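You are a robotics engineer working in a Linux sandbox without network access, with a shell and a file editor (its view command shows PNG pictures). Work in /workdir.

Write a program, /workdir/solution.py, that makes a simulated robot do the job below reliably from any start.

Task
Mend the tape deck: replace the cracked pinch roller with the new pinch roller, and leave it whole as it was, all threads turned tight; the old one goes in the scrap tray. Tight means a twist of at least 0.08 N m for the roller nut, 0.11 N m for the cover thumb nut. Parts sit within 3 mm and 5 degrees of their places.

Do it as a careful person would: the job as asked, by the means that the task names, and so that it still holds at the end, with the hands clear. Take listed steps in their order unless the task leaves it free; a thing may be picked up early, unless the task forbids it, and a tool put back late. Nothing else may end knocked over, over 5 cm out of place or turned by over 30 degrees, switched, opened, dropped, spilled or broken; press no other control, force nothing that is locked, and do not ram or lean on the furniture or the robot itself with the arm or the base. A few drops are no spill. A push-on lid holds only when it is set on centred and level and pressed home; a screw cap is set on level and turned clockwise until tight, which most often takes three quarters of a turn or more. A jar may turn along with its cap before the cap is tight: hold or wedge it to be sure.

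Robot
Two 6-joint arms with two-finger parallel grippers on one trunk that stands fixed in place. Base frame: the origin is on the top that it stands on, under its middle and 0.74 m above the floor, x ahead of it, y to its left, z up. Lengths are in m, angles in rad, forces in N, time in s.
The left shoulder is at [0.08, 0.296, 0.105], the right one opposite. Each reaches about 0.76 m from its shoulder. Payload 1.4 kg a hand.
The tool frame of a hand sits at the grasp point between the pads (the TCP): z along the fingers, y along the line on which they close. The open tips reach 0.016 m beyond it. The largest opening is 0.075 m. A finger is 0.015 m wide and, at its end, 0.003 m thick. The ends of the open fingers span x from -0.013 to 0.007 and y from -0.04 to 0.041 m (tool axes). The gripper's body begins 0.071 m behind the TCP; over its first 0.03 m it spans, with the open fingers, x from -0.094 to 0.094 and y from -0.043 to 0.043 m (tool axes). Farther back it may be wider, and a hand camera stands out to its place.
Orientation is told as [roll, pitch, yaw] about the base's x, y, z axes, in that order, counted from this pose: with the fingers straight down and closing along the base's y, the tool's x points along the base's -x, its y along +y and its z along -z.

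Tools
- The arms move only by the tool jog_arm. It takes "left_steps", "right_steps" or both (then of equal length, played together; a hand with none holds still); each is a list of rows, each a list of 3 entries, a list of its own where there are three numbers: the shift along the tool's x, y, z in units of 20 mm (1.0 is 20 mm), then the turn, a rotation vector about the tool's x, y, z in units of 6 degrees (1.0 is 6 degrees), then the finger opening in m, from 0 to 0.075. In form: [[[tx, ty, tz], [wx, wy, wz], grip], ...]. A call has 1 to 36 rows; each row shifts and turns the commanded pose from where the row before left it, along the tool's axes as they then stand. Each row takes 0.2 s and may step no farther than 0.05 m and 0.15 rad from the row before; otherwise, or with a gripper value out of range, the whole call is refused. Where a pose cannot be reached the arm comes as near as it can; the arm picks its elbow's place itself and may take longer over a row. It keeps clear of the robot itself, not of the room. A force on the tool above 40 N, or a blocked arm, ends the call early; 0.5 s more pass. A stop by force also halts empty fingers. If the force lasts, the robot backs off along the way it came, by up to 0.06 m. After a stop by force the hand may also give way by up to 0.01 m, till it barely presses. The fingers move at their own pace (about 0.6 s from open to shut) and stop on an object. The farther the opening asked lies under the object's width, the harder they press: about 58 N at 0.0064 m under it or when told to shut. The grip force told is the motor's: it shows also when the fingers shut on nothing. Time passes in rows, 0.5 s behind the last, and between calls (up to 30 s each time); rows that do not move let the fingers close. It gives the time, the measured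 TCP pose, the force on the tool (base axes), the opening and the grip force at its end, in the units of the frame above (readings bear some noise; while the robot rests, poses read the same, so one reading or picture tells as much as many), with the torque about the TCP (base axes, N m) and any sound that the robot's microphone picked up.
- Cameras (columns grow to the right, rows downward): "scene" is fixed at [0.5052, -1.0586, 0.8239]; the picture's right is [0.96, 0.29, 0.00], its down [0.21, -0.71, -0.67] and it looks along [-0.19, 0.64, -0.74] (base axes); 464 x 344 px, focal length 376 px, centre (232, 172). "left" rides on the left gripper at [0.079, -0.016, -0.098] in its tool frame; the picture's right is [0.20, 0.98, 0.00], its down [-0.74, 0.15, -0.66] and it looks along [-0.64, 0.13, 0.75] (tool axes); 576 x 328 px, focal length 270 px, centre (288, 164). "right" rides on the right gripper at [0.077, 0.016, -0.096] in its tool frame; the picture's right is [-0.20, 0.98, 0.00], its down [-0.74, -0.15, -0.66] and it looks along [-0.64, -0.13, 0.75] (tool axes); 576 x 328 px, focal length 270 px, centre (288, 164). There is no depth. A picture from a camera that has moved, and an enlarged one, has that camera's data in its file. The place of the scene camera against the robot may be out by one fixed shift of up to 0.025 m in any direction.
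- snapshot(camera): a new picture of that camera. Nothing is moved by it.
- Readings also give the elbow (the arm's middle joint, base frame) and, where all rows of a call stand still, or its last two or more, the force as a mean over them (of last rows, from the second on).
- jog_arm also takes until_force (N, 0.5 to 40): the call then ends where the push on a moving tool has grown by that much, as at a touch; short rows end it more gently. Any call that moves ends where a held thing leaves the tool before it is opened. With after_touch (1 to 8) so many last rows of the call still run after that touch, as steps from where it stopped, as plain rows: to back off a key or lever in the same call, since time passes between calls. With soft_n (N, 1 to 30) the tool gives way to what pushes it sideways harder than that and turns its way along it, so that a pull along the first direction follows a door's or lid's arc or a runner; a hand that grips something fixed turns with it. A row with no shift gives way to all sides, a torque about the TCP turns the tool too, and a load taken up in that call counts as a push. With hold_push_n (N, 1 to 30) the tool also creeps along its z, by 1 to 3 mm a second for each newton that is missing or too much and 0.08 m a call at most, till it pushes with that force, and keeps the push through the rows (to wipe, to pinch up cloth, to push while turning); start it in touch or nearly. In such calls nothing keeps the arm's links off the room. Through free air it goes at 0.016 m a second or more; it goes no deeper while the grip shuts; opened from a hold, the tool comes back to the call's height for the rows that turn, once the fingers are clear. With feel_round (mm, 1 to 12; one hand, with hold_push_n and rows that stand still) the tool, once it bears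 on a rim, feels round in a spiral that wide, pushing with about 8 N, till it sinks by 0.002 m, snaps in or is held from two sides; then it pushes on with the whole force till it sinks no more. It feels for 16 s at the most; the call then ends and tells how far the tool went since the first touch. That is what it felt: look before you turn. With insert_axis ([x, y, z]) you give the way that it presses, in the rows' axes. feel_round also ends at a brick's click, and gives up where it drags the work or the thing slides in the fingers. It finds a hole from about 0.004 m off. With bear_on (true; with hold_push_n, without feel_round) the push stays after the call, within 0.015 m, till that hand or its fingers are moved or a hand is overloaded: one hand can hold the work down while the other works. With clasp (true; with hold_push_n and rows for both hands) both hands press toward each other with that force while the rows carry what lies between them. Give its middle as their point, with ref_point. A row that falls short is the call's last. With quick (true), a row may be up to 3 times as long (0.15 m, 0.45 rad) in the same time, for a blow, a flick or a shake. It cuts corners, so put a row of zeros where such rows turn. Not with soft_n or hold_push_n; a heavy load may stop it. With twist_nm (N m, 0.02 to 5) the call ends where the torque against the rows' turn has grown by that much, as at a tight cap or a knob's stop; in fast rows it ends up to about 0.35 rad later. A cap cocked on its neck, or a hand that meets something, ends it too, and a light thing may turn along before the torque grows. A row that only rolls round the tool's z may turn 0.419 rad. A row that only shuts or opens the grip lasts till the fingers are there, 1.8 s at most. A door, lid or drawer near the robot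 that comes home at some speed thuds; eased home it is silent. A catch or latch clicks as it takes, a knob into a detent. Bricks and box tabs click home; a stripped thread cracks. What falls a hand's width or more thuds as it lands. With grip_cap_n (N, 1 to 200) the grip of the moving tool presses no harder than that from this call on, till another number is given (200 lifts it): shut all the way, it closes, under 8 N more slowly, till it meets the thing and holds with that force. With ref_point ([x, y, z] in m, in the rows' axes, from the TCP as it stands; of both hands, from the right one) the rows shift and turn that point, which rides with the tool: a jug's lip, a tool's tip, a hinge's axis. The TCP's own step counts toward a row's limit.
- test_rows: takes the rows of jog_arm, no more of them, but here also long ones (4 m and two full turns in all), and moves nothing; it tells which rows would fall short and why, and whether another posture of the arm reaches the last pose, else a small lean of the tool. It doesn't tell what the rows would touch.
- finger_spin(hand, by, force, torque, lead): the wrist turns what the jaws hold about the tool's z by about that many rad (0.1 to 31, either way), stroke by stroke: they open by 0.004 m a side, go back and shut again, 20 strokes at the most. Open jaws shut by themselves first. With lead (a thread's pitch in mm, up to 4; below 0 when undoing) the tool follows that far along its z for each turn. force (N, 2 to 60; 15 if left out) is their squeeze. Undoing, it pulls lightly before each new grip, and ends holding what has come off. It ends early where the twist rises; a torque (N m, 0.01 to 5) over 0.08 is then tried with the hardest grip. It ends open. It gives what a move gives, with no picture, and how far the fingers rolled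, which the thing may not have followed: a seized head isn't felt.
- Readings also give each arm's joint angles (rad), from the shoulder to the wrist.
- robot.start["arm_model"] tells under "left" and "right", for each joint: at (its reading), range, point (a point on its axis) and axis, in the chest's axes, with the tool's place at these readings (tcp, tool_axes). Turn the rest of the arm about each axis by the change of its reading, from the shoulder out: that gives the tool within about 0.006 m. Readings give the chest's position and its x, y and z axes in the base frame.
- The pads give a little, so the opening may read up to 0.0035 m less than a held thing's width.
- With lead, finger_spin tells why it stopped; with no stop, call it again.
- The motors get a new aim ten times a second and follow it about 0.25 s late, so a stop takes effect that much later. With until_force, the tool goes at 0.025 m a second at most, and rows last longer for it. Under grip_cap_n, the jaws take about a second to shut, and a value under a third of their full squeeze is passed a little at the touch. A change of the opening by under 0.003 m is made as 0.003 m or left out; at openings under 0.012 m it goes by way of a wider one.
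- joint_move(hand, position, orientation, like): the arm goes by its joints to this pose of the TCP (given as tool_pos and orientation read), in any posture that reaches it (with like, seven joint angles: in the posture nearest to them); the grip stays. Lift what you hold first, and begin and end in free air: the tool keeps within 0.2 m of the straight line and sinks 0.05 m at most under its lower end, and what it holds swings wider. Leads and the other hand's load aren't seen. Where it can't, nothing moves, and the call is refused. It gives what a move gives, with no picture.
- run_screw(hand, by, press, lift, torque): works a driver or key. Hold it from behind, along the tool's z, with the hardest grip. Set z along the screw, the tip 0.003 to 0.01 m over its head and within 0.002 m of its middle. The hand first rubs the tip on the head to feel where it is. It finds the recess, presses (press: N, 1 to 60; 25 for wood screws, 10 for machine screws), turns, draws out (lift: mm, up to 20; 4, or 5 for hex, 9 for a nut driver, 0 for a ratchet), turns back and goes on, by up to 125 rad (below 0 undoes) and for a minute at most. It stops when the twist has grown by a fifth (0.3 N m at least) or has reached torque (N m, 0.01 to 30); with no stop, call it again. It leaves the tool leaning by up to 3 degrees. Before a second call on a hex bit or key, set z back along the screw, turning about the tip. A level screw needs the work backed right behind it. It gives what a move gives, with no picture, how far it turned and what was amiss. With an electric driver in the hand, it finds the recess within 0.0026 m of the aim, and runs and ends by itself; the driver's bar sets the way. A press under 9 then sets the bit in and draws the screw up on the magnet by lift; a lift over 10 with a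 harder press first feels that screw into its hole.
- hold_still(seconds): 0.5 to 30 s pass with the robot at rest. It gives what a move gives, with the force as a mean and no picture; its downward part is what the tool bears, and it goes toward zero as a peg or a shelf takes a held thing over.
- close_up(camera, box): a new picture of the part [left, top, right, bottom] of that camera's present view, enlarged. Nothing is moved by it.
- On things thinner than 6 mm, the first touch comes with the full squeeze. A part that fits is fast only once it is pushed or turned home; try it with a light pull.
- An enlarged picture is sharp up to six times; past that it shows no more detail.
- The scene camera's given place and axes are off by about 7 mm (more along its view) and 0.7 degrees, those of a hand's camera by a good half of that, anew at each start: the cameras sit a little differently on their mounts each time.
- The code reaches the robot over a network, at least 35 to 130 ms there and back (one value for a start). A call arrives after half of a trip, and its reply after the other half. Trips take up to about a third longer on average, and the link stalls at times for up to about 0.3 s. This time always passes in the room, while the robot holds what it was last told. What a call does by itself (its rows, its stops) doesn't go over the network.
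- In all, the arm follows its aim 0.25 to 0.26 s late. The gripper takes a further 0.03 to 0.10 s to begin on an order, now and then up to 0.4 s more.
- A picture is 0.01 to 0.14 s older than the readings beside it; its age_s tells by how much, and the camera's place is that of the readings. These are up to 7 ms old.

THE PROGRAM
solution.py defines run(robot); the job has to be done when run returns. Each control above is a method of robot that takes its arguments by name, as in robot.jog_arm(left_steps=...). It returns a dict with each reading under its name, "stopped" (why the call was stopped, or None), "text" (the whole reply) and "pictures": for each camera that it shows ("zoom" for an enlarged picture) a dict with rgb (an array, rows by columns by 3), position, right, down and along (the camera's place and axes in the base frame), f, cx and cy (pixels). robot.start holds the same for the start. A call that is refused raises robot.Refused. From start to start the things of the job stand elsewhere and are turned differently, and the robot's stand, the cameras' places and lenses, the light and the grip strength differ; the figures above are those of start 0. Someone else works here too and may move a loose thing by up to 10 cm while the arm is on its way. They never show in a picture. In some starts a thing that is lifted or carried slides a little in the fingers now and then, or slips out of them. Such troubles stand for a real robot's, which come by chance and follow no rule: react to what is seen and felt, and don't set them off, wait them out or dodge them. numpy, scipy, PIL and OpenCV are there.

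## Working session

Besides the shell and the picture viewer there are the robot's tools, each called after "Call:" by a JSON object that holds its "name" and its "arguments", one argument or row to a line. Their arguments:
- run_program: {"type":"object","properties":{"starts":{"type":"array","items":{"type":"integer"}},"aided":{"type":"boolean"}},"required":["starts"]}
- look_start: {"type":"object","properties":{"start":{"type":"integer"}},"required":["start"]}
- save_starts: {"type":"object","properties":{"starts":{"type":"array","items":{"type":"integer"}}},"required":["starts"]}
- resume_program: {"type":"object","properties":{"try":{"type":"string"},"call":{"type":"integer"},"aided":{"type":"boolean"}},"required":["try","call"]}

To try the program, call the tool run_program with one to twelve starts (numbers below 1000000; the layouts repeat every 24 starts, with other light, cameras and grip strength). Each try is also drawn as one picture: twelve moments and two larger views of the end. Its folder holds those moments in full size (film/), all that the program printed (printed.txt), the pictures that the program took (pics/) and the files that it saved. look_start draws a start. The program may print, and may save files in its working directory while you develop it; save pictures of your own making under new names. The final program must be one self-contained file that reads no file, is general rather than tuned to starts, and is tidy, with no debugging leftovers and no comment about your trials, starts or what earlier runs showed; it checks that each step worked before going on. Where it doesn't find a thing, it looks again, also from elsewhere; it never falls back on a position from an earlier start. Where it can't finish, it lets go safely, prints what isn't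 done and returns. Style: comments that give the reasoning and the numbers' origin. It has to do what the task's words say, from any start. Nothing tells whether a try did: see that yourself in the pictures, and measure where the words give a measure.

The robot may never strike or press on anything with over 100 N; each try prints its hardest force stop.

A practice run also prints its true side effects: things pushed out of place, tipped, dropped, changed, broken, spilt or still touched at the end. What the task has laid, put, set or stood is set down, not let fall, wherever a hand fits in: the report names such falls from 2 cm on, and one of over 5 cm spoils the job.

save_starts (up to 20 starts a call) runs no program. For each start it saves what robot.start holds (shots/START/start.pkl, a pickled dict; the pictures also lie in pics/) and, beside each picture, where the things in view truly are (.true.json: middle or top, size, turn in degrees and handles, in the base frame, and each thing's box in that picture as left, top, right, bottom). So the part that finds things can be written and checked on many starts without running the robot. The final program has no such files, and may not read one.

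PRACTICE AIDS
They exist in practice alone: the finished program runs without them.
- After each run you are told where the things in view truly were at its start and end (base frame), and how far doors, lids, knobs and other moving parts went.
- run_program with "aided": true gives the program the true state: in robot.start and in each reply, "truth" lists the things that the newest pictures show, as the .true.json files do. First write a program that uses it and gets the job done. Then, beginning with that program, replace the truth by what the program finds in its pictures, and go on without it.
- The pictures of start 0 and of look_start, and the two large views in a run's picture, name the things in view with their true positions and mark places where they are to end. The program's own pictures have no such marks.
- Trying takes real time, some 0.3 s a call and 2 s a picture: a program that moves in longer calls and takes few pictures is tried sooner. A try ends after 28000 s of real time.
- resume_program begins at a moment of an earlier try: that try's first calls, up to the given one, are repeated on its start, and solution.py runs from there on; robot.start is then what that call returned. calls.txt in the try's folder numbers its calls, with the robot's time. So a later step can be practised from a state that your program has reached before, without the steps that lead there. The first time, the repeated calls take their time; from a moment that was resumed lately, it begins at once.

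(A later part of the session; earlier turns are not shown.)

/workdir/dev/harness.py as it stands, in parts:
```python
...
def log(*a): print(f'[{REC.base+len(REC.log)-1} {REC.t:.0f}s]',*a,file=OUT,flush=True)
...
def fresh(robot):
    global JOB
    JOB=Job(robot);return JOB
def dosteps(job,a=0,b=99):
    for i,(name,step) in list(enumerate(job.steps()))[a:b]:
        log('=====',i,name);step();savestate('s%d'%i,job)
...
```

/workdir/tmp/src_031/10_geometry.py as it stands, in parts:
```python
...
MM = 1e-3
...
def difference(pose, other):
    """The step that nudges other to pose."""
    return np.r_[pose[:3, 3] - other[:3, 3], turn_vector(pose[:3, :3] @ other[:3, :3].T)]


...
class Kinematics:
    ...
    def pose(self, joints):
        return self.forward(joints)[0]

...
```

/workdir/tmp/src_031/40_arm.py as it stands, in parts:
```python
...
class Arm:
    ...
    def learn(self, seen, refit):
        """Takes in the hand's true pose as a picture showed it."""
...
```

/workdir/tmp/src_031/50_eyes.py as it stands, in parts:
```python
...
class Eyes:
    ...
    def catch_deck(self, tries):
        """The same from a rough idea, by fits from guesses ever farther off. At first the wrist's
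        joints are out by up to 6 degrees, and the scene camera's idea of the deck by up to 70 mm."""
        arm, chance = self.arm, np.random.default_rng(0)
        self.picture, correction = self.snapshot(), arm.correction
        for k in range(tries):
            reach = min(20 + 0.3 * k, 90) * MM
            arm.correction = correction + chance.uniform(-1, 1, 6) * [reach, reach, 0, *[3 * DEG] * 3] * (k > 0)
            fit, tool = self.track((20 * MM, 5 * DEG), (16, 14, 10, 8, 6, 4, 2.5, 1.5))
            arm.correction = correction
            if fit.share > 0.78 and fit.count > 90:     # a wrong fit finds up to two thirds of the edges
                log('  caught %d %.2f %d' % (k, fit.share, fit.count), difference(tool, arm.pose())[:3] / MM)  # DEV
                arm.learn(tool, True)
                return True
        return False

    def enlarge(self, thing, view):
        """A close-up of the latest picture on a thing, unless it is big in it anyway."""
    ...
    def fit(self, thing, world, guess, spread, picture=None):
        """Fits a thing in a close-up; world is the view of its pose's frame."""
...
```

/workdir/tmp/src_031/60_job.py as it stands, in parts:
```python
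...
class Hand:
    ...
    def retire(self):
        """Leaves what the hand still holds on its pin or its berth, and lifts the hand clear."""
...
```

View /workdir/tmp/a.png

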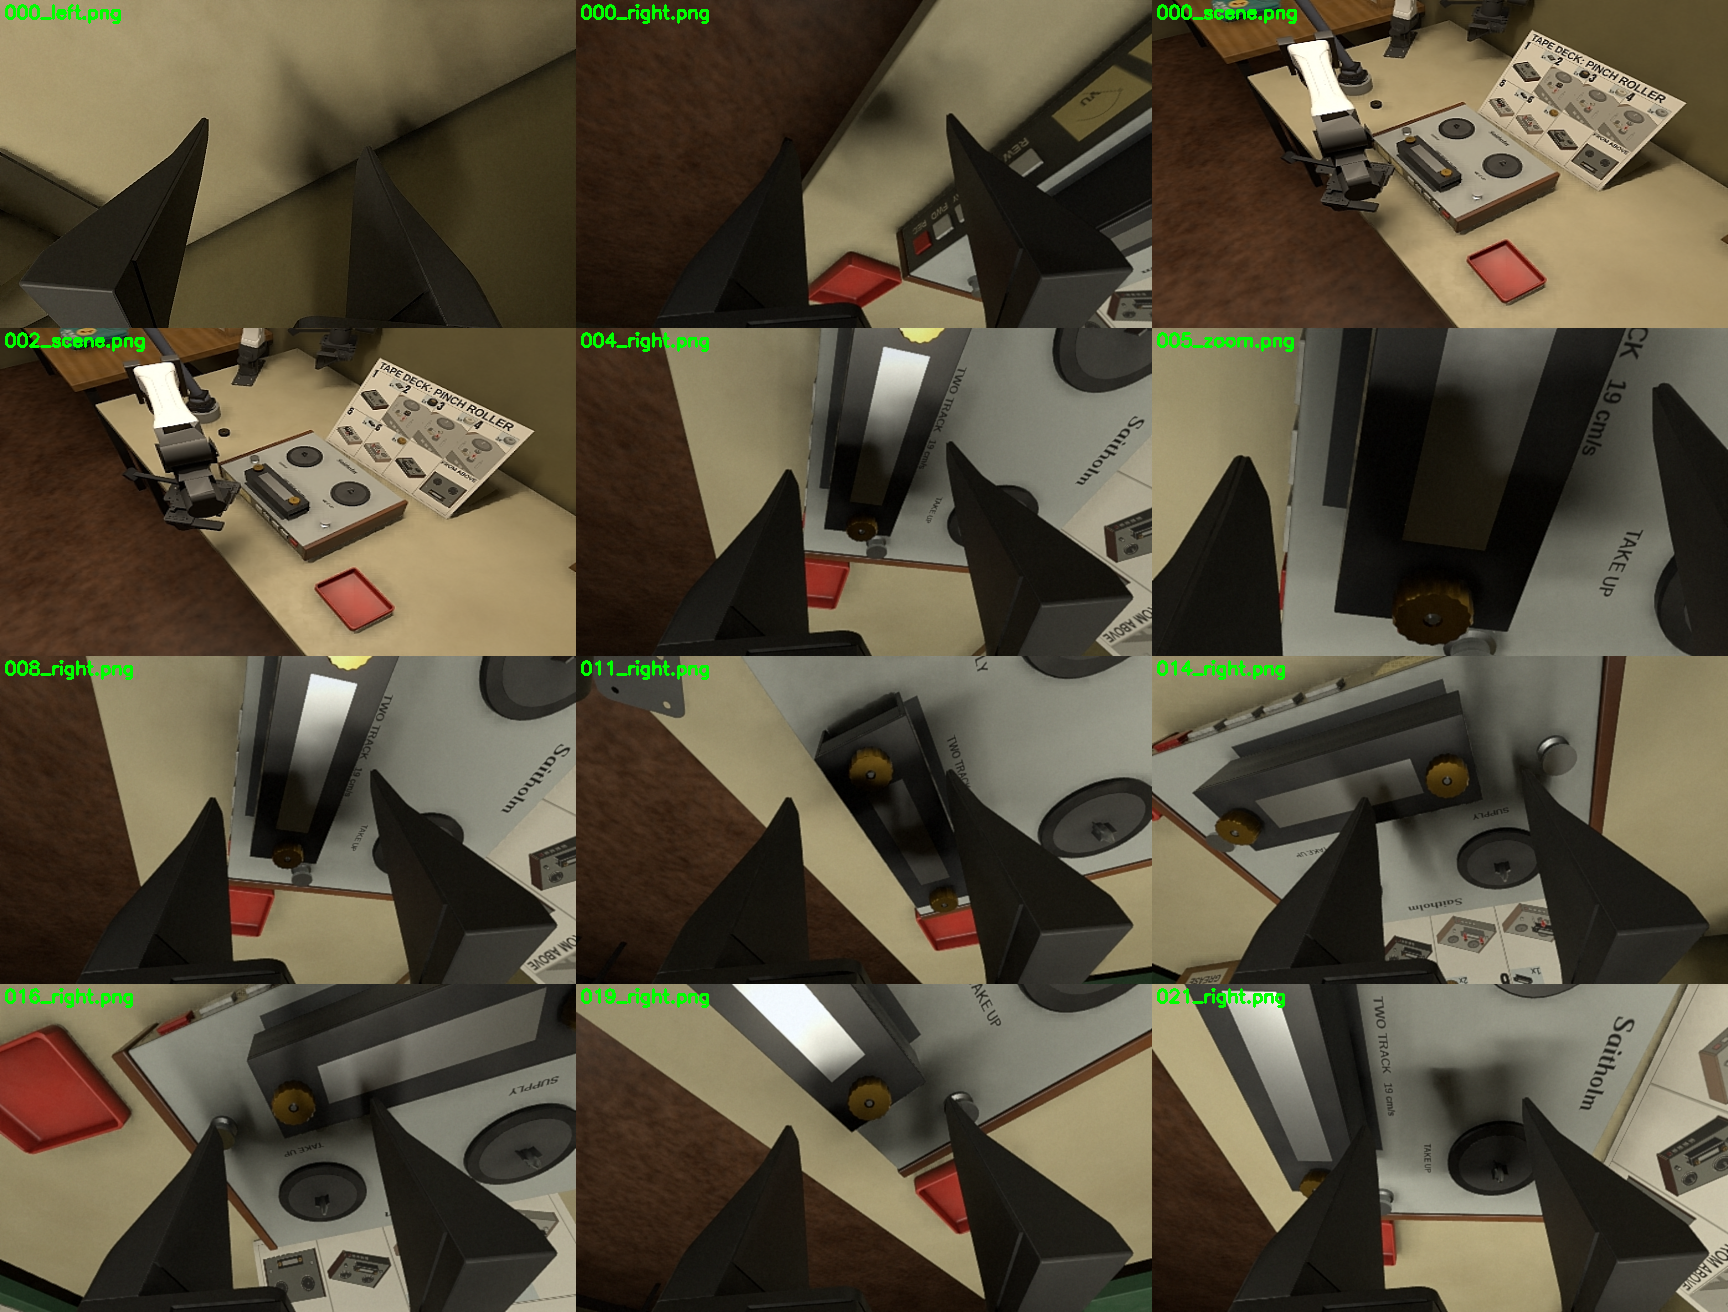

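```bash
cd /workdir && cat > dev/e22.py <<'EOF'
def main(robot):
    job=fresh(robot)
    try: dosteps(job,0,2)
    finally: job.hand.retire()
EOF
python3 - <<'EOF'
p='src/50_eyes.py';s=open(p).read()
a='''                arm.learn(tool, True)
                return True
        return False
'''
b='''                arm.learn(tool, True)
                return True
            if k < 4: log('  missed %d %.2f %d' % (k, fit.share, fit.count), difference(tool, arm.pose())[:3] / MM)  # DEV
        return False
'''
assert s.count(a)==1;open(p,'w').write(s.replace(a,b))
EOF
dev/build.sh dev/e22.py
```

```text
built
```

Call:
{"name": "run_program", "arguments": {
  "starts": [111,200,201,202,203,204,205,206,207,209,210,211],
  "aided": true
}}

```text
start 111: the program ran to its end; ended at 27 s after 19 calls; force stops 0; side effects: none; picture: runs/033_start111/film.png
truly, at the start (base frame, m): new pinch roller middle [0.087, -0.086, 0.007], turned 1.0 degrees; head cover middle [0.298, -0.38, 0.09], turned -45.0 degrees; cover thumb nut middle [0.249, -0.331, 0.116], turned -45.0 degrees; cover thumb nut middle [0.348, -0.43, 0.116], turned -65.0 degrees; deck scrap top [0.502, -0.628, 0.004], turned -48.0 degrees; tape deck middle [0.361, -0.318, 0.062], turned -45.0 degrees; scrap tray middle [0.502, -0.628, 0.013], turned -48.0 degrees
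truly, at the end (base frame, m): new pinch roller middle [0.087, -0.086, 0.007], turned 1.0 degrees; head cover middle [0.298, -0.38, 0.09], turned -45.0 degrees; cover thumb nut middle [0.249, -0.331, 0.116], turned -45.0 degrees; cover thumb nut middle [0.348, -0.43, 0.116], turned -65.0 degrees; deck scrap top [0.502, -0.628, 0.004], turned -48.0 degrees; tape deck middle [0.361, -0.318, 0.062], turned -45.0 degrees; leaflet middle [0.587, -0.135, 0.133], turned -41.0 degrees; scrap tray middle [0.502, -0.628, 0.013], turned -48.0 degrees
EXC <run_path>.Failure: the deck is not seen well enough to work on it

start 200: the program ran to its end; ended at 27 s after 19 calls; force stops 0; side effects: none; picture: runs/033_start200/film.png
truly, at the start (base frame, m): new pinch roller middle [0.129, -0.156, 0.007], turned -18.0 degrees; head cover middle [0.297, -0.382, 0.09], turned -46.0 degrees; cover thumb nut middle [0.248, -0.332, 0.116], turned -46.0 degrees; cover thumb nut middle [0.346, -0.432, 0.117], turned 16.0 degrees; deck scrap top [0.465, -0.633, 0.004], turned -22.0 degrees; tape deck middle [0.36, -0.321, 0.062], turned -46.0 degrees; scrap tray middle [0.465, -0.633, 0.013], turned -22.0 degrees
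truly, at the end (base frame, m): new pinch roller middle [0.129, -0.156, 0.007], turned -18.0 degrees; head cover middle [0.297, -0.382, 0.09], turned -46.0 degrees; cover thumb nut middle [0.248, -0.332, 0.116], turned -46.0 degrees; cover thumb nut middle [0.346, -0.432, 0.117], turned 16.0 degrees; deck scrap top [0.465, -0.633, 0.004], turned -22.0 degrees; tape deck middle [0.36, -0.321, 0.062], turned -46.0 degrees; leaflet middle [0.587, -0.147, 0.133], turned -40.0 degrees; scrap tray middle [0.465, -0.633, 0.013], turned -22.0 degrees

start 201: the program ran to its end; ended at 26 s after 20 calls; force stops 0; side effects: none; picture: runs/033_start201/film.png
truly, at the start (base frame, m): new pinch roller middle [0.243, -0.057, 0.007], turned 58.0 degrees; head cover middle [0.296, -0.382, 0.09], turned -46.0 degrees; cover thumb nut middle [0.247, -0.332, 0.116], turned -46.0 degrees; cover thumb nut middle [0.345, -0.432, 0.116], turned -45.0 degrees; deck scrap top [0.585, -0.599, 0.004], turned -35.0 degrees; tape deck middle [0.359, -0.321, 0.062], turned -46.0 degrees; scrap tray middle [0.585, -0.599, 0.013], turned -35.0 degrees
truly, at the end (base frame, m): new pinch roller middle [0.243, -0.057, 0.007], turned 58.0 degrees; head cover middle [0.296, -0.382, 0.09], turned -46.0 degrees; cover thumb nut middle [0.247, -0.332, 0.116], turned -46.0 degrees; cover thumb nut middle [0.345, -0.432, 0.116], turned -45.0 degrees; deck scrap top [0.585, -0.599, 0.004], turned -35.0 degrees; tape deck middle [0.359, -0.321, 0.062], turned -46.0 degrees; leaflet middle [0.657, -0.193, 0.133], turned -50.0 degrees; scrap tray middle [0.585, -0.599, 0.013], turned -35.0 degrees

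start 202: the program ran to its end; ended at 26 s after 19 calls; force stops 0; side effects: none; picture: runs/033_start202/film.png
truly, at the start (base frame, m): new pinch roller middle [0.132, -0.087, 0.007], turned 5.0 degrees; head cover middle [0.298, -0.38, 0.09], turned -45.0 degrees; cover thumb nut middle [0.249, -0.331, 0.116], turned -45.0 degrees; cover thumb nut middle [0.348, -0.43, 0.116], turned -45.0 degrees; deck scrap top [0.567, -0.568, 0.004], turned -22.0 degrees; tape deck middle [0.361, -0.318, 0.062], turned -45.0 degrees; leaflet middle [0.521, -0.026, 0.133], turned -46.0 degrees; scrap tray middle [0.567, -0.568, 0.013], turned -22.0 degrees
truly, at the end (base frame, m): new pinch roller middle [0.132, -0.087, 0.007], turned 5.0 degrees; head cover middle [0.298, -0.38, 0.09], turned -45.0 degrees; cover thumb nut middle [0.249, -0.331, 0.116], turned -45.0 degrees; cover thumb nut middle [0.348, -0.43, 0.116], turned -45.0 degrees; deck scrap top [0.567, -0.568, 0.004], turned -22.0 degrees; tape deck middle [0.361, -0.318, 0.062], turned -45.0 degrees; leaflet middle [0.521, -0.026, 0.133], turned -46.0 degrees; scrap tray middle [0.567, -0.568, 0.013], turned -22.0 degrees

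start 203: the program ran to its end; ended at 25 s after 19 calls; force stops 0; side effects: none; picture: runs/033_start203/film.png
truly, at the start (base frame, m): new pinch roller middle [0.024, -0.121, 0.007], turned 19.0 degrees; head cover middle [0.298, -0.38, 0.09], turned -45.0 degrees; cover thumb nut middle [0.249, -0.331, 0.116], turned -45.0 degrees; cover thumb nut middle [0.348, -0.43, 0.116], turned -63.0 degrees; tape deck middle [0.361, -0.318, 0.062], turned -45.0 degrees; scrap tray middle [0.428, -0.657, 0.013], turned -45.0 degrees; leaflet middle [0.521, -0.035, 0.133], turned -54.0 degrees
truly, at the end (base frame, m): new pinch roller middle [0.024, -0.121, 0.007], turned 19.0 degrees; head cover middle [0.298, -0.38, 0.09], turned -45.0 degrees; cover thumb nut middle [0.249, -0.331, 0.116], turned -45.0 degrees; cover thumb nut middle [0.348, -0.43, 0.116], turned -63.0 degrees; deck scrap top [0.428, -0.657, 0.004], turned -45.0 degrees; tape deck middle [0.361, -0.318, 0.062], turned -45.0 degrees; leaflet middle [0.521, -0.035, 0.133], turned -54.0 degrees; scrap tray middle [0.428, -0.657, 0.013], turned -45.0 degrees

start 204: the program ran to its end; ended at 26 s after 20 calls; force stops 0; side effects: none; picture: runs/033_start204/film.png
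truly, at the start (base frame, m): head cover middle [0.298, -0.38, 0.09], turned -45.0 degrees; cover thumb nut middle [0.249, -0.331, 0.116], turned -45.0 degrees; cover thumb nut middle [0.348, -0.43, 0.116], turned -45.0 degrees; deck scrap top [0.606, -0.496, 0.004], turned -71.0 degrees; tape deck middle [0.361, -0.318, 0.062], turned -45.0 degrees; leaflet middle [0.546, -0.067, 0.133], turned -41.0 degrees; scrap tray middle [0.606, -0.496, 0.013], turned -71.0 degrees
truly, at the end (base frame, m): head cover middle [0.298, -0.38, 0.09], turned -45.0 degrees; cover thumb nut middle [0.249, -0.331, 0.116], turned -45.0 degrees; cover thumb nut middle [0.348, -0.43, 0.116], turned -45.0 degrees; deck scrap top [0.606, -0.496, 0.004], turned -71.0 degrees; tape deck middle [0.361, -0.318, 0.062], turned -45.0 degrees; leaflet middle [0.546, -0.067, 0.133], turned -41.0 degrees; scrap tray middle [0.606, -0.496, 0.013], turned -71.0 degrees

start 205: the program ran to its end; ended at 25 s after 20 calls; force stops 0; side effects: none; picture: runs/033_start205/film.png
truly, at the start (base frame, m): new pinch roller middle [0.134, -0.084, 0.007], turned -8.0 degrees; head cover middle [0.298, -0.38, 0.089], turned -45.0 degrees; cover thumb nut middle [0.249, -0.331, 0.116], turned -45.0 degrees; cover thumb nut middle [0.348, -0.43, 0.116], turned -73.0 degrees; deck scrap top [0.461, -0.642, 0.004], turned -78.0 degrees; tape deck middle [0.361, -0.318, 0.062], turned -45.0 degrees; scrap tray middle [0.461, -0.642, 0.013], turned -78.0 degrees; leaflet middle [0.551, -0.041, 0.133], turned -38.0 degrees
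truly, at the end (base frame, m): new pinch roller middle [0.134, -0.084, 0.007], turned -8.0 degrees; head cover middle [0.298, -0.38, 0.089], turned -45.0 degrees; cover thumb nut middle [0.249, -0.331, 0.116], turned -45.0 degrees; cover thumb nut middle [0.348, -0.43, 0.116], turned -73.0 degrees; deck scrap top [0.461, -0.642, 0.004], turned -78.0 degrees; tape deck middle [0.361, -0.318, 0.062], turned -45.0 degrees; leaflet middle [0.551, -0.041, 0.133], turned -38.0 degrees; scrap tray middle [0.461, -0.642, 0.013], turned -78.0 degrees

start 206: the program ran to its end; ended at 25 s after 19 calls; force stops 0; side effects: none; picture: runs/033_start206/film.png
truly, at the start (base frame, m): new pinch roller middle [0.122, -0.165, 0.007], turned 150.0 degrees; head cover middle [0.298, -0.38, 0.09], turned -45.0 degrees; cover thumb nut middle [0.249, -0.331, 0.116], turned -45.0 degrees; cover thumb nut middle [0.348, -0.43, 0.116], turned -70.0 degrees; deck scrap top [0.521, -0.566, 0.004], turned -29.0 degrees; tape deck middle [0.361, -0.318, 0.062], turned -45.0 degrees; scrap tray middle [0.521, -0.566, 0.013], turned -29.0 degrees; leaflet middle [0.527, -0.09, 0.133], turned -40.0 degrees
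truly, at the end (base frame, m): new pinch roller middle [0.122, -0.165, 0.007], turned 150.0 degrees; head cover middle [0.298, -0.38, 0.09], turned -45.0 degrees; cover thumb nut middle [0.249, -0.331, 0.116], turned -45.0 degrees; cover thumb nut middle [0.348, -0.43, 0.116], turned -70.0 degrees; deck scrap top [0.521, -0.566, 0.004], turned -29.0 degrees; tape deck middle [0.361, -0.318, 0.062], turned -45.0 degrees; leaflet middle [0.527, -0.09, 0.133], turned -40.0 degrees; scrap tray middle [0.521, -0.566, 0.013], turned -29.0 degrees

start 207: the program ran to its end; ended at 26 s after 20 calls; force stops 0; side effects: none; picture: runs/033_start207/film.png
truly, at the start (base frame, m): new pinch roller middle [0.087, -0.086, 0.007], turned 1.0 degrees; head cover middle [0.298, -0.38, 0.089], turned -45.0 degrees; cover thumb nut middle [0.249, -0.331, 0.116], turned -45.0 degrees; cover thumb nut middle [0.348, -0.43, 0.116], turned -72.0 degrees; deck scrap top [0.502, -0.628, 0.004], turned -48.0 degrees; tape deck middle [0.361, -0.318, 0.062], turned -45.0 degrees; scrap tray middle [0.502, -0.628, 0.013], turned -48.0 degrees
truly, at the end (base frame, m): new pinch roller middle [0.087, -0.086, 0.007], turned 1.0 degrees; head cover middle [0.298, -0.38, 0.089], turned -45.0 degrees; cover thumb nut middle [0.249, -0.331, 0.116], turned -45.0 degrees; cover thumb nut middle [0.348, -0.43, 0.116], turned -72.0 degrees; deck scrap top [0.502, -0.628, 0.004], turned -48.0 degrees; tape deck middle [0.361, -0.318, 0.062], turned -45.0 degrees; leaflet middle [0.587, -0.135, 0.133], turned -41.0 degrees; scrap tray middle [0.502, -0.628, 0.013], turned -48.0 degrees

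start 209: the program ran to its end; ended at 35 s after 23 calls; force stops 0; side effects: none; picture: runs/033_start209/film.png
truly, at the start (base frame, m): new pinch roller middle [0.184, 0.003, 0.007], turned -31.0 degrees; head cover middle [0.298, -0.38, 0.089], turned -45.0 degrees; cover thumb nut middle [0.249, -0.331, 0.116], turned -45.0 degrees; cover thumb nut middle [0.348, -0.43, 0.116], turned -71.0 degrees; deck scrap top [0.584, -0.585, 0.004], turned -41.0 degrees; tape deck middle [0.361, -0.318, 0.062], turned -45.0 degrees; scrap tray middle [0.584, -0.585, 0.013], turned -41.0 degrees
truly, at the end (base frame, m): new pinch roller middle [0.184, 0.003, 0.007], turned -31.0 degrees; head cover middle [0.298, -0.38, 0.089], turned -45.0 degrees; cover thumb nut middle [0.249, -0.331, 0.116], turned -45.0 degrees; cover thumb nut middle [0.348, -0.43, 0.116], turned -71.0 degrees; deck scrap top [0.584, -0.585, 0.004], turned -41.0 degrees; tape deck middle [0.361, -0.318, 0.062], turned -45.0 degrees; leaflet middle [0.652, -0.151, 0.133], turned -44.0 degrees; scrap tray middle [0.584, -0.585, 0.013], turned -41.0 degrees

start 210: the program ran to its end; ended at 25 s after 20 calls; force stops 0; side effects: none; picture: runs/033_start210/film.png
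truly, at the start (base frame, m): new pinch roller middle [0.241, -0.08, 0.007], turned 98.0 degrees; head cover middle [0.298, -0.38, 0.09], turned -45.0 degrees; cover thumb nut middle [0.249, -0.331, 0.116], turned -45.0 degrees; cover thumb nut middle [0.348, -0.43, 0.116], turned -59.0 degrees; deck scrap top [0.614, -0.542, 0.004], turned -39.0 degrees; tape deck middle [0.361, -0.318, 0.062], turned -45.0 degrees
truly, at the end (base frame, m): new pinch roller middle [0.241, -0.08, 0.007], turned 98.0 degrees; head cover middle [0.298, -0.38, 0.09], turned -45.0 degrees; cover thumb nut middle [0.249, -0.331, 0.116], turned -45.0 degrees; cover thumb nut middle [0.348, -0.43, 0.116], turned -59.0 degrees; deck scrap top [0.614, -0.542, 0.004], turned -39.0 degrees; tape deck middle [0.361, -0.318, 0.062], turned -45.0 degrees; leaflet middle [0.664, -0.152, 0.133], turned -46.0 degrees; scrap tray middle [0.614, -0.542, 0.013], turned -39.0 degrees

start 211: the program ran to its end; ended at 25 s after 19 calls; force stops 0; side effects: none; picture: runs/033_start211/film.png
truly, at the start (base frame, m): head cover middle [0.298, -0.38, 0.09], turned -45.0 degrees; cover thumb nut middle [0.249, -0.331, 0.116], turned -45.0 degrees; cover thumb nut middle [0.348, -0.43, 0.116], turned -57.0 degrees; deck scrap top [0.525, -0.553, 0.004], turned -6.0 degrees; tape deck middle [0.361, -0.318, 0.062], turned -45.0 degrees; scrap tray middle [0.525, -0.553, 0.013], turned -6.0 degrees; leaflet middle [0.501, -0.07, 0.133], turned -43.0 degrees
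truly, at the end (base frame, m): new pinch roller middle [0.139, -0.214, 0.007], turned 49.0 degrees; head cover middle [0.298, -0.38, 0.09], turned -45.0 degrees; cover thumb nut middle [0.249, -0.331, 0.116], turned -45.0 degrees; cover thumb nut middle [0.348, -0.43, 0.116], turned -57.0 degrees; deck scrap top [0.525, -0.553, 0.004], turned -6.0 degrees; tape deck middle [0.361, -0.318, 0.062], turned -45.0 degrees; leaflet middle [0.501, -0.07, 0.133], turned -43.0 degrees; scrap tray middle [0.525, -0.553, 0.013], turned -6.0 degrees
```

```bash
cd /workdir && cp tmp/final_031.py solution.py; cat runs/033_start111/trace.txt | cut -c1-150 | head -40; echo; cat runs/033_start209/trace.txt | cut -c1-150 | head -40; for d in runs/033_* runs/030_* runs/026_* runs/027_*; do echo ${d:5} $(grep -E "fingers|caught" $d/trace.txt | sed -E 's/^\[[^]]*\] +//; s/\[.*//; s/fingers/F/; s/caught/|/'); done
```

```text
[0 0s] ===== 0 find the deck
[5 6s] fingers 0.99 [ 76.8  13.8 -93. ]
[7 7s]   caught 0 0.90 159 [ -3.4 -12.8   1.1]
[7 7s] STATE s0 real 10
[7 7s] ===== 1 measure the arm against the deck
[10 10s]   missed 0 0.91 74 [-0.1 -2.7  0.4]
[10 10s]   missed 1 0.49 42 [  5.2   9.2 -12.7]
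[10 10s]   missed 2 0.91 74 [-0.1 -2.7  0.4]
[10 10s]   missed 3 0.91 74 [-0.2 -2.5  0.6]
[12 14s]   caught 0 0.94 222 [-0.8 -2.4 -1. ]
[14 17s]   caught 0 0.97 189 [-0.5 -0.2 -0.2]
[16 20s]   missed 0 0.99 79 [ 0.4 -1.7  0.7]
[16 20s]   missed 1 0.99 79 [ 0.4 -1.7  0.7]
[16 20s]   missed 2 0.64 42 [  2.9 -22.6  -2.5]
[16 20s]   missed 3 0.99 79 [ 0.4 -1.7  0.7]
[18 24s]   missed 0 0.74 103 [ 2.7 -2.2 -4.3]
[18 24s]   missed 1 0.60 93 [-2.9  6.5 18.8]
[18 24s]   missed 2 0.57 81 [  8.  -11.4   8.4]
[18 24s]   missed 3 0.74 103 [ 2.7 -2.2 -4.4]
[18 24s] offsets [ 0.  -0.1 -0.   0.7 -1.6  0.4]
[19 27s] Traceback (most recent call last):
  File "solution.py", line 1872, in run
    try: main(REC)
         ~~~~^^^^^
  File "solution.py", line 1878, in main
    try: dosteps(job,0,2)
         ~~~~~~~^^^^^^^^^
  File "solution.py", line 1868, in dosteps
    log('=====',i,name);step();savestate('s%d'%i,job)
                        ~~~~^^
  File "solution.py", line 1286, in calibrate
    raise Failure('the deck is not seen well enough to work on it')
<run_path>.Failure: the deck is not seen well enough to work on it


[0 0s] ===== 0 find the deck
[5 6s] fingers 0.69 [  81.8   15.9 -101.3]
[8 8s] fingers 1.00 [  81.7   15.9 -101.4]
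[10 10s]   missed 0 0.46 81 [ 0.5 -1.1 11.9]
[10 10s]   missed 1 0.42 73 [-4.6 23.7 21.6]
[10 10s]   missed 2 0.45 64 [ 15.9 -20.9  -5.4]
[10 10s]   missed 3 0.34 49 [ 10.   -0.  -13.3]
[10 10s]   caught 105 0.91 137 [ 6.3 31.2  0. ]
[10 10s] STATE s0 real 32
[10 10s] ===== 1 measure the arm against the deck
[13 19s]   missed 0 0.98 85 [-3.9 -0.3 -0.1]
[13 19s]   missed 1 0.45 42 [  4.6   9.8 -21. ]
[13 19s]   missed 2 0.47 62 [-19.1  -8.7  29.5]
[13 19s]   missed 3 0.98 85 [-3.9 -0.3 -0.1]
[15 23s]   caught 0 0.91 208 [ 2.3  1.1 -1.3]
[17 25s]   caught 0 0.99 178 [-1.9 -3.3  1.4]
[20 30s]   missed 0 1.00 87 [ 0.1 -2.   0.7]
[20 30s]   missed 1 1.00 87 [ 0.1 -2.   0.7]
[20 30s]   missed 2 0.64 45 [  6.5 -25.   -8. ]
[20 30s]   missed 3 1.00 87 [ 0.1 -2.   0.7]
[22 33s]   caught 0 0.92 132 [ 0.7 -0.7  0.6]
[22 33s] offsets [ 0.  -0.3  0.   2.1 -0.7 -4.4]
[22 33s] STATE s1 real 55
033_start111 F 0.99 | 0 0.90 159 | 0 0.94 222 | 0 0.97 189
033_start200 F 0.87 | 15 0.92 153 | 0 0.96 212 | 0 0.99 144 | 0 0.99 113
033_start201 F 1.00 | 0 0.98 109 | 0 0.94 193 | 0 1.00 171 | 0 0.96 131
033_start202 F 1.00 | 1 0.86 143 | 0 0.92 208 | 0 0.94 166 | 0 0.89 123
033_start203 F 1.00 | 0 0.89 139 | 0 0.96 227 | 0 0.97 188 | 0 0.99 140
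033_start204 F 0.87 | 12 0.88 178 | 0 0.95 102 | 0 0.94 236 | 0 0.99 184 | 0 0.91 126
033_start205 F 0.94 | 8 0.96 213 | 0 0.98 118 | 0 0.95 272 | 0 0.97 218 | 0 0.95 91 | 0 0.99 150
033_start206 F 0.99 | 0 0.95 145 | 0 0.96 208 | 0 0.92 140 | 1 0.95 127
033_start207 F 0.99 | 8 0.92 163 | 0 0.98 93 | 0 0.96 223 | 0 0.98 177 | 1 0.99 137
033_start209 F 0.69 F 1.00 | 105 0.91 137 | 0 0.91 208 | 0 0.99 178 | 0 0.92 132
033_start210 F 0.93 | 1 0.87 153 | 0 0.99 96 | 0 0.88 233 | 0 0.98 204 | 0 0.87 128
033_start211 F 1.00 | 3 0.93 139 | 0 0.94 204 | 0 0.96 181 | 0 0.94 133
030_start1 F 0.97 | 0 0.87 165 | 0 1.00 107 | 0 0.94 230 | 0 0.98 206 | 0 0.97 142
030_start11 F 0.97 | 0 0.92 133 | 0 0.96 222 | 0 0.97 185 | 0 0.98 135
030_start12 F 0.88 | 1 0.88 153 | 0 0.94 93 | 0 0.94 220 | 0 0.98 194 | 0 0.92 130
030_start15 F 0.96 | 0 0.84 137 | 0 0.98 94 | 0 0.95 210 | 0 0.99 169 | 0 0.98 129
030_start19 F 0.94 | 40 0.93 136 | 0 0.99 95 | 0 0.95 228 | 0 0.95 177 | 0 0.95 139
030_start20 F 0.93 | 1 0.93 143 | 0 0.95 213 | 0 0.99 172 | 0 0.98 134
030_start5 F 0.86 | 21 0.89 131 | 0 0.96 95 | 0 0.92 224 | 0 1.00 195 | 0 0.89 125
030_start6 F 0.93 | 1 0.88 159 | 0 0.98 107 | 0 0.94 211 | 0 0.94 174 | 0 0.95 138
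026_start33 F 0.99 | 0 0.93 143 | 0 0.94 225 | 0 0.99 194 | 0 0.97 138
026_start35 F 0.95 | 6 0.90 123 | 0 0.95 217 | 0 0.96 176 | 0 0.99 139
026_start43 F 1.00 | 3 0.88 134 | 0 0.96 98 | 0 0.95 221 | 0 0.97 191 | 0 0.80 110
026_start44 F 1.00 | 0 0.93 129 | 0 0.95 205 | 0 0.99 162 | 0 0.98 129
026_start45 F 0.99 | 3 0.91 166 | 0 0.98 91 | 0 0.93 233 | 0 0.97 187 | 1 0.95 137
026_start47 F 0.83 | 0 0.94 166 | 0 0.97 98 | 0 0.94 212 | 0 0.98 180 | 0 0.96 135
026_start55 F 0.62 F 1.00 | 6 0.92 144 | 0 0.93 239 | 0 0.99 198 | 0 0.95 135
026_start60 F 0.87 | 14 0.85 156 | 0 0.93 232 | 0 1.00 169 | 0 0.91 126
026_start61 F 1.00 | 16 0.96 180 | 0 0.95 94 | 0 0.93 230 | 0 1.00 204 | 0 0.99 145
026_start66 F 0.85 | 15 0.90 166 | 0 0.95 105 | 0 0.91 243 | 0 0.99 216 | 0 1.00 92 | 0 0.91 138
026_start70 F 1.00 | 2 0.87 144 | 0 0.99 98 | 0 0.94 249 | 0 0.99 211 | 0 0.93 137
027_start72 F 1.00 | 0 0.89 157 | 0 0.97 94 | 0 0.97 239 | 0 0.99 208 | 4 0.99 144
027_start73 F 0.98 | 0 0.94 162 | 0 0.93 95 | 0 0.94 223 | 0 0.99 186 | 0 0.97 136
027_start74 F 1.00 | 3 0.88 143 | 0 0.99 97 | 0 0.94 216 | 0 0.93 180 | 0 0.97 141
027_start75 F 1.00 | 0 0.93 150 | 0 0.96 96 | 0 0.94 217 | 0 0.99 181 | 0 0.92 132
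027_start76 F 0.99 | 0 0.92 140 | 0 0.94 197 | 0 0.98 162 | 0 0.96 124
027_start77 F 0.93 | 12 0.91 207 | 0 0.96 93 | 0 0.93 240 | 0 1.00 205 | 0 0.90 129
027_start78 F 0.88 | 1 0.88 174 | 0 0.98 113 | 0 0.96 268 | 0 0.96 216 | 0 0.94 92 | 0 0.94 137
027_start80 F 0.90 | 133 0.98 194 | 0 0.96 98 | 0 0.95 246 | 0 0.98 213 | 0 0.98 142
027_start82 F 0.98 | 0 0.82 140 | 0 0.97 92 | 0 0.94 215 | 0 0.95 191 | 0 0.89 129
027_start86 F 0.92 | 0 0.92 157 | 0 0.96 214 | 0 0.94 173 | 0 0.98 143
027_start87 F 0.93 | 1 0.93 196 | 0 0.95 252 | 0 0.99 204 | 1 0.99 145
027_start94 F 0.86 | 15 0.84 132 | 0 0.92 204 | 0 0.98 168 | 0 0.94 125
```

```bash
cd /workdir && ls && ls src && cat src/50_eyes.py
```

```text
__pycache__
dev
pics
runs
shots
solution.py
src
start0
tmp
10_geometry.py
20_edges.py
30_shapes.py
40_arm.py
50_eyes.py
60_job.py
65_steps.py


# ---------------------------------------------------------------- the hand camera

def anywhere(_points):
    return True


class Eyes:
    """Finds the hand's true pose over the deck, and the loose things, in the hand camera's pictures."""
    ANYHOW = np.repeat([3 * MM, 10 * DEG], 3)       # how far a guess may be out for a thing that lies askew
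    PERCHES = np.arange(77, 102, 8) * MM            # heights at which a ring may lodge among the heads and posts

    def __init__(self, robot, arm, cover, rings):
        self.robot, self.arm, self.cover, self.rings = robot, arm, cover, rings
        # The pose of the tool in the camera's axes: as told at first, then as the fingers show.
        self.tool_view = inverse(Picture(robot.start['pictures']['right']).camera) @ read_pose(robot.start)
        self.picture = None

    def snapshot(self, camera='right'):
        return Picture(self.robot.snapshot(camera=camera)['pictures'][camera])

    def close_up(self, view, point, zoom):
        half = self.picture.size / zoom / 2
        middle = np.clip(self.picture.project(view, point), half, self.picture.size - half)
        corners = np.round(np.r_[middle - half, middle + half]).astype(int).tolist()
        return Picture(self.robot.close_up(camera='right', box=corners)['pictures']['zoom'])

    def view(self):
        return self.tool_view @ inverse(self.arm.pose())

    def hand_mask(self, picture):
        return picture.mask(self.tool_view, hand_solids(self.arm.opening))

    def pose_of(self, thing):
        return thing.place if thing.held is None else self.arm.pose() @ thing.held

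    def solids(self, but=None):
        return [apply(self.pose_of(thing), thing.solid) for thing in (self.cover, *self.rings)
                if thing is not but and self.pose_of(thing) is not None]

    def fit_fingers(self):
        """The camera sits up to 12 mm and half a degree off its told place; the fingers show where."""
        self.picture = self.snapshot()
        samples, pose = finger_outline(self.arm.opening), self.tool_view
        for picture, reaches in ((self.picture, (16, 10, 6, 4, 2)), (self.close_up(pose, (0, 0, 0), 2.6), (5, 3, 2))):
            fit = Fit(picture, np.eye(4), pose, lambda view: samples[picture.shows(view, samples[:, :3])],
                      [6 * MM] * 3 + [0.25 * DEG] * 3, reaches)
            pose = fit.pose
        log('fingers %.2f' % fit.share, inverse(pose)[:3, 3] / MM)  # DEV
        if fit.share > 0.7:
            self.tool_view = pose
        return fit.share > 0.7

    def track(self, spread, reaches):
        """Fits the deck in the picture, from the arm's idea of its pose. Gives the fit and the true pose."""
        picture, tool = self.picture, self.arm.pose()
        hand_mask, solids = self.hand_mask(picture), FIXTURES + self.solids()
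        # The deck is fitted as a body that turns about the place of the fingertips.
        pivot = frame(tool[:3, 3])

        def outline(pivot_view):
            deck_view = pivot_view @ inverse(pivot)
            samples = deck_outline(inverse(deck_view)[:3, 3])
            samples = samples[picture.shows(deck_view, samples[:, :3], hand_mask | picture.mask(deck_view, solids))]
            samples[:, :3] -= pivot[:3, 3]
            return samples

        fit = Fit(picture, self.view(), pivot, outline, np.repeat(spread, 3), reaches)
        return fit, pivot @ inverse(fit.pose) @ tool

    def look(self, refit=False):
        """Takes a picture and corrects the arm's idea of its pose by what it shows of the deck."""
        self.picture = self.snapshot()
        fit, tool = self.track((2 * MM, 0.6 * DEG), (6, 4, 2.5, 1.5))
        log('  look %.2f %d' % (fit.share, fit.count), difference(tool, self.arm.pose())[:3] / MM, (difference(tool, self.arm.pose())[3:] / DEG).round(1))  # DEV
        good = fit.share > 0.7 and fit.count > 20
        if good:
            self.arm.learn(tool, refit and fit.count > 70)
        return good

    def catch_deck(self, tries):
        """The same from a rough idea, by fits from guesses ever farther off. At first the wrist's
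        joints are out by up to 6 degrees, and the scene camera's idea of the deck by up to 70 mm."""
        arm, chance = self.arm, np.random.default_rng(0)
        self.picture, correction = self.snapshot(), arm.correction
        for k in range(tries):
            reach = min(20 + 0.3 * k, 90) * MM
            arm.correction = correction + chance.uniform(-1, 1, 6) * [reach, reach, 0, *[3 * DEG] * 3] * (k > 0)
            fit, tool = self.track((20 * MM, 5 * DEG), (16, 14, 10, 8, 6, 4, 2.5, 1.5))
            arm.correction = correction
            if fit.share > 0.78 and fit.count > 90:     # a wrong fit finds up to two thirds of the edges
                log('  caught %d %.2f %d' % (k, fit.share, fit.count), difference(tool, arm.pose())[:3] / MM)  # DEV
                arm.learn(tool, True)
                return True
            if k < 4: log('  missed %d %.2f %d' % (k, fit.share, fit.count), difference(tool, arm.pose())[:3] / MM)  # DEV
        return False

    def enlarge(self, thing, view):
        """A close-up of the latest picture on a thing, unless it is big in it anyway."""
        zoom = np.min(self.picture.size / (np.ptp(self.picture.project(view, thing.face[:, :3]), axis=0) + 30))
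        return self.close_up(view, (0, 0, thing.height), min(zoom, 3.5)) if zoom > 1.5 else self.picture

    def fit(self, thing, world, guess, spread, picture=None):
        """Fits a thing in a close-up; world is the view of its pose's frame."""
        picture = picture or self.enlarge(thing, world @ guess)
        hidden = self.hand_mask(picture)

        def outline(view):
            samples = thing.outline(inverse(view)[:3, 3], spread is self.ANYHOW)
            return samples[picture.shows(view, samples[:, :3], hidden)]

        pixel = np.linalg.norm(apply(world @ guess, (0, 0, 0))) / picture.focal
        reaches = np.maximum(np.array([3, 2, 1.2, 0.8, 0.8]) * MM / pixel, 2)
        fit = Fit(picture, world, guess, outline, spread, reaches, least_contrast=5)
        # A wrong fit finds under a third of the edges; on a shiny nut a right one may find only half.
        fit.picture, fit.good = picture, fit.share > 0.45 and fit.count > 0.3 * len(thing.face)
        log('  fit', thing.name, '%.2f %d/%d' % (fit.share, fit.count, len(thing.face)), fit.pose[:3, 3] / MM, 'd', difference(fit.pose, guess)[:3] / MM, (difference(fit.pose, guess)[3:] / DEG).round(1), 'tilt %.0f' % (tilt_of(fit.pose) / DEG) if spread is self.ANYHOW else '')  # DEV
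        return fit

    def best_fit(self, thing, guesses, spread):
        picture = self.enlarge(thing, self.view() @ guesses[0])
        fits = [self.fit(thing, self.view(), guess, spread, picture) for guess in guesses]
        return max(fits, key=lambda fit: fit.count)

    def measure(self, thing, *guesses, least_share=0):
        """Refines where a thing stands, from the best of the guesses; tells whether it is there."""
        # Heights on the deck are known; the table's is known less well, so far from the deck.
        rise = 0.2 * MM if guesses[0][2, 3] > 0.05 else 3 * MM
        spread = self.ANYHOW if thing.askew else [3 * MM, 3 * MM, rise, 0.05 * DEG, 0.05 * DEG, 3 * DEG]
        fit = self.best_fit(thing, guesses, spread)
        good = fit.good and fit.share > least_share
        if good:
            thing.place = fit.pose
        return good

    def gauge(self, thing, heights):
        """Finds how high a thing sits on its pin, near one of the heights; tells whether it is there."""
        yaw = 0 if thing is self.cover else heading(thing.place)
        guesses = [level((*thing.home[:2], height), yaw) for height in heights]
        fit = self.best_fit(thing, guesses, [0.4 * MM, 0.4 * MM, 3 * MM, 1e-3, 1e-3, 1 * DEG])
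        good = fit.good and np.linalg.norm(fit.pose[:2, 3] - thing.home[:2]) < 2 * MM
        if good:
            thing.place = fit.pose
        return good

    def measure_held(self, thing):
        """Checks how a thing sits in the fingers, and takes it in if it has slid."""
        fit = self.fit(thing, self.tool_view, thing.held, [2 * MM, 2 * MM, 0.2 * MM, 0.1 * DEG, 0.1 * DEG, 2 * DEG])
        # Between flat pads it can only shift along them and pivot about the closing line.
        spread, picture = [2 * MM, 0.5 * MM, 2 * MM, 0.3 * DEG, 4 * DEG, 1 * DEG], fit.picture
        if not fit.good or np.linalg.norm(difference(fit.pose, thing.held)[:3]) > 0.6 * MM:
            slid = self.fit(thing, self.tool_view, thing.held, spread, picture)
            fit = slid if slid.count > 0.9 * fit.count else fit
        if not fit.good:
            guesses = [nudged(thing.held, np.array([0, 0, slide * MM, 0, pivot * DEG, 0]))
                       for slide, pivot in product(range(-4, 21, 4), range(-24, 25, 8))]
            fits = [self.fit(thing, self.tool_view, guess, spread, picture) for guess in guesses]
            fit = max([fit, *(far for far in fits if far.share > 0.6)], key=lambda fit: fit.count)
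        if fit.good:
            thing.held = fit.pose
        return fit.good

    def screened(self, thing):
        """Whether the cover stands between the camera and a ring."""
        cover, eye = Solid(self.cover.corners()), inverse(self.view())[:3, 3]
        ray = np.linspace(apply(thing.place, thing.middle), eye)
        return thing is not self.cover and min(cover.beyond(point[None]) for point in ray) < thing.radius() / 2

    def floors(self, points, thing):
        """The height on which a thing would stand at each point; -1 where something else stands."""
        x, y = np.abs(points[..., 0]) / MM, points[..., 1] / MM
        floors = np.select([np.hypot(x - 88, y - 138) < 43, (x < 181) & (y > -46) & (y < 221), (x < 330) & (y > 250)],
                           [REEL_TOP * MM, DECK_TOP * MM, -1], 0)
        if thing is not self.cover:
            inside = np.all(np.abs(apply(inverse(self.cover.place), points)[..., :2]) < [0.086, 0.028], axis=-1)
            floors[inside] = self.cover.top()[2]
            for solid in (*KNOBS, *self.solids(but=thing)[1:]):
                near = np.linalg.norm(points[..., :2] - solid[:, :2].mean(0), axis=-1) < 0.018
                floors[near & (floors < solid[:, 2].max())] = -1
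        return floors

    def storeys(self):
        return 0, DECK_TOP * MM, REEL_TOP * MM, self.cover.top()[2]

    def search(self, thing, centre, reach, allowed=anywhere):
        """Looks for a thing that stands at centre's height; gives the score and the pose."""
        view, hidden = self.view(), self.hand_mask(self.picture)
        if centre[2] < 0.05:
            hidden |= self.picture.mask(view, [DECK_SOLID])
        size = np.abs(thing.face[:, :2]).max()
        top = TopView(self.picture, view, centre + [0, 0, thing.height], reach + size, 1 * MM, hidden)
        free = (np.linalg.norm((top.points - centre)[..., :2], axis=2) < reach) & allowed(top.points)
        score, pose = top.find(thing.face, thing.yaws, free)
        log('  search', thing.name, '%.2f' % score, pose[:3, 3] / MM)  # DEV
        # Both ends of the cover look alike: it is taken to lie nearly the way it did.
        yaw = 0 if thing.place is None else heading(thing.place)
        if len(thing.yaws) > 1:
            yaw += wrapped(2 * (heading(pose) - yaw)) / 2
        return score, level(pose[:3, 3] - [0, 0, thing.height], yaw)

    def search_floors(self, thing, middle):
        """The score and the pose of the best find on each floor, the best first."""
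        finds = [self.search(thing, np.r_[middle, height], 0.26, lambda points: self.floors(points, thing) == height)
                 for height in self.storeys()]
        return sorted(finds, key=lambda find: -find[0])

    def rummage(self, thing, ways, picture, hidden, spot, reach, cell, allowed=anywhere):
        """The score and the pose for each of the ways in which a fallen thing may lie near a level pose."""
        centre = apply(spot, (0, 0, 0.7 * thing.height))
        top = TopView(picture, self.view(), centre, reach + thing.radius() + 0.018, cell, hidden)
        free = top.seen & (np.abs(top.points - centre).max(axis=2) <= reach) & allowed(top.points)
        poses = [spot @ way for way in ways] if free.any() else []
        return [top.find_body(thing.outline(apply(inverse(pose), top.eye), True), pose, free) for pose in poses]

    def suspects(self, ring, middle):
        """The likeliest spots in the picture at which a ring lies, however it does. It is sought patch
        by patch, for its look changes across the picture."""
        view, ways, finds = self.view(), list(ring.lying(propped=False)), []
        solids = (DECK_SOLID, *KNOBS, *self.solids(but=ring))
        for height in (*self.storeys(), *self.PERCHES):
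            floor = height if height in self.storeys() else DECK_TOP * MM

            def allowed(points):
                among_heads = np.all(np.abs(points[..., :2]) < [0.08, 0.037], axis=2)
                return (self.floors(points, ring) == floor) & (among_heads | (height == floor))

            taller = [solid for solid in solids if solid[:, 2].max() > floor + 3 * MM]
            hidden = self.hand_mask(self.picture) | self.picture.mask(view, taller, margin=1)
            for step in product(np.linspace(-0.15, 0.15, 11), repeat=2):
                if np.hypot(*step) < 0.16:
                    spot = level((*(middle + step), height))
                    patch = self.rummage(ring, ways, self.picture, hidden, spot, 0.015, 1 * MM, allowed)
                    score, pose = max(patch, key=lambda find: find[0], default=(0, None))
                    if score > 0.5:     # a ring that shows well scores 0.6 to 0.9
                        finds.append((score, level((*apply(pose, ring.middle)[:2], height))))
        log('  suspects', [('%.2f' % score, spot[:3, 3] / MM) for score, spot in sorted(finds, key=lambda find: -find[0])[:6]])  # DEV
        return [spot for _, spot in sorted(finds, key=lambda find: -find[0])[:4]]

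    def nearer(self, pose, height):
        """The pose moved up by the height, along the line of sight."""
        ray = inverse(self.view())[:3, 3] - pose[:3, 3]
        return frame(ray * height / ray[2]) @ pose

    def examine(self, thing, spots):
        """Finds how a fallen thing lies near one of the spots; tells whether it is there."""
        picture = self.enlarge(thing, self.view() @ spots[len(spots) // 2])
        hidden, ways, cell = self.hand_mask(picture), list(thing.lying(propped=True)), 0.005 * thing.radius() ** 0.5
        finds = [find for spot in spots for find in self.rummage(thing, ways, picture, hidden, spot, 8 * MM, cell)]
        finds.sort(key=lambda find: -find[0])
        fits = [self.fit(thing, self.view(), pose, self.ANYHOW, picture) for _, pose in finds[:12 + 2 * len(spots)]]
        # With so much freedom, a wrong fit finds up to 0.6 of the edges, and more on another ring.
        others = [Solid(corners) for corners in (*KNOBS, *self.solids(but=thing))]
        fits = [fit for fit in fits if fit.share > 0.65 and fit.count > 0.6 * len(thing.face)
                and all(other.beyond(apply(fit.pose, [thing.middle])) > 1 * MM for other in others)]
        if not fits:
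            return False
        pose = max(fits, key=lambda fit: fit.count * fit.share).pose
        x, y, z = pose[:3, 3]
        floor, = self.floors(pose[None, :3, 3], thing)
        even = tilt_of(pose) * thing.radius() < 2.2 * MM        # a standing ring seems to tilt by up to 6 degrees
        thing.place, thing.askew = level((x, y, floor), heading(pose)), False
        if thing.overhangs_pin(pose):
            stands = even and self.gauge(thing, thing.pin_heights())
        else:
            stands = even and abs(z - floor) < 5 * MM
        if not stands:
            thing.place, thing.askew = pose, True
        log('  EXAMINED', thing.name, 'askew' if thing.askew else 'stands', apply(pose, thing.middle) / MM, 'tilt %.0f' % (tilt_of(pose) / DEG))  # DEV
        return True

    def search_tray(self, centre, reach):
        """The score and the pose of a red oblong on the table: up to 1 for its inside and 1 for around it."""
        view = self.view()
        hidden = self.hand_mask(self.picture) | self.picture.mask(view, [DECK_SOLID, *self.solids()])
        top = TopView(self.picture, view, np.r_[centre[:2], 0.014], reach + 0.09, 3 * MM, hidden)
        # Its red is over 1.8 times its green in any light; the table's is under 1.3 times.
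        red = np.where(top.colour[..., 0] > 1.55 * top.colour[..., 1], 1.0, -1.0)[..., None] * top.seen[..., None]

        def score_map(pose):
            return (top.scores(red, apply(pose, TRAY_INSIDE), np.ones((len(TRAY_INSIDE), 1)))
                    - top.scores(red, apply(pose, TRAY_AROUND), np.ones((len(TRAY_AROUND), 1))))

        near = np.linalg.norm(top.points[..., :2] - centre[:2], axis=2) < reach
        score, pose = top.best(score_map, np.arange(0, 180, 6) * DEG, near)
        log('  tray %.2f' % score, pose[:3, 3] / MM, '%.0f' % (heading(pose) / DEG))  # DEV
        return score, raised(pose, TRAY_FLOOR - pose[2, 3])
```

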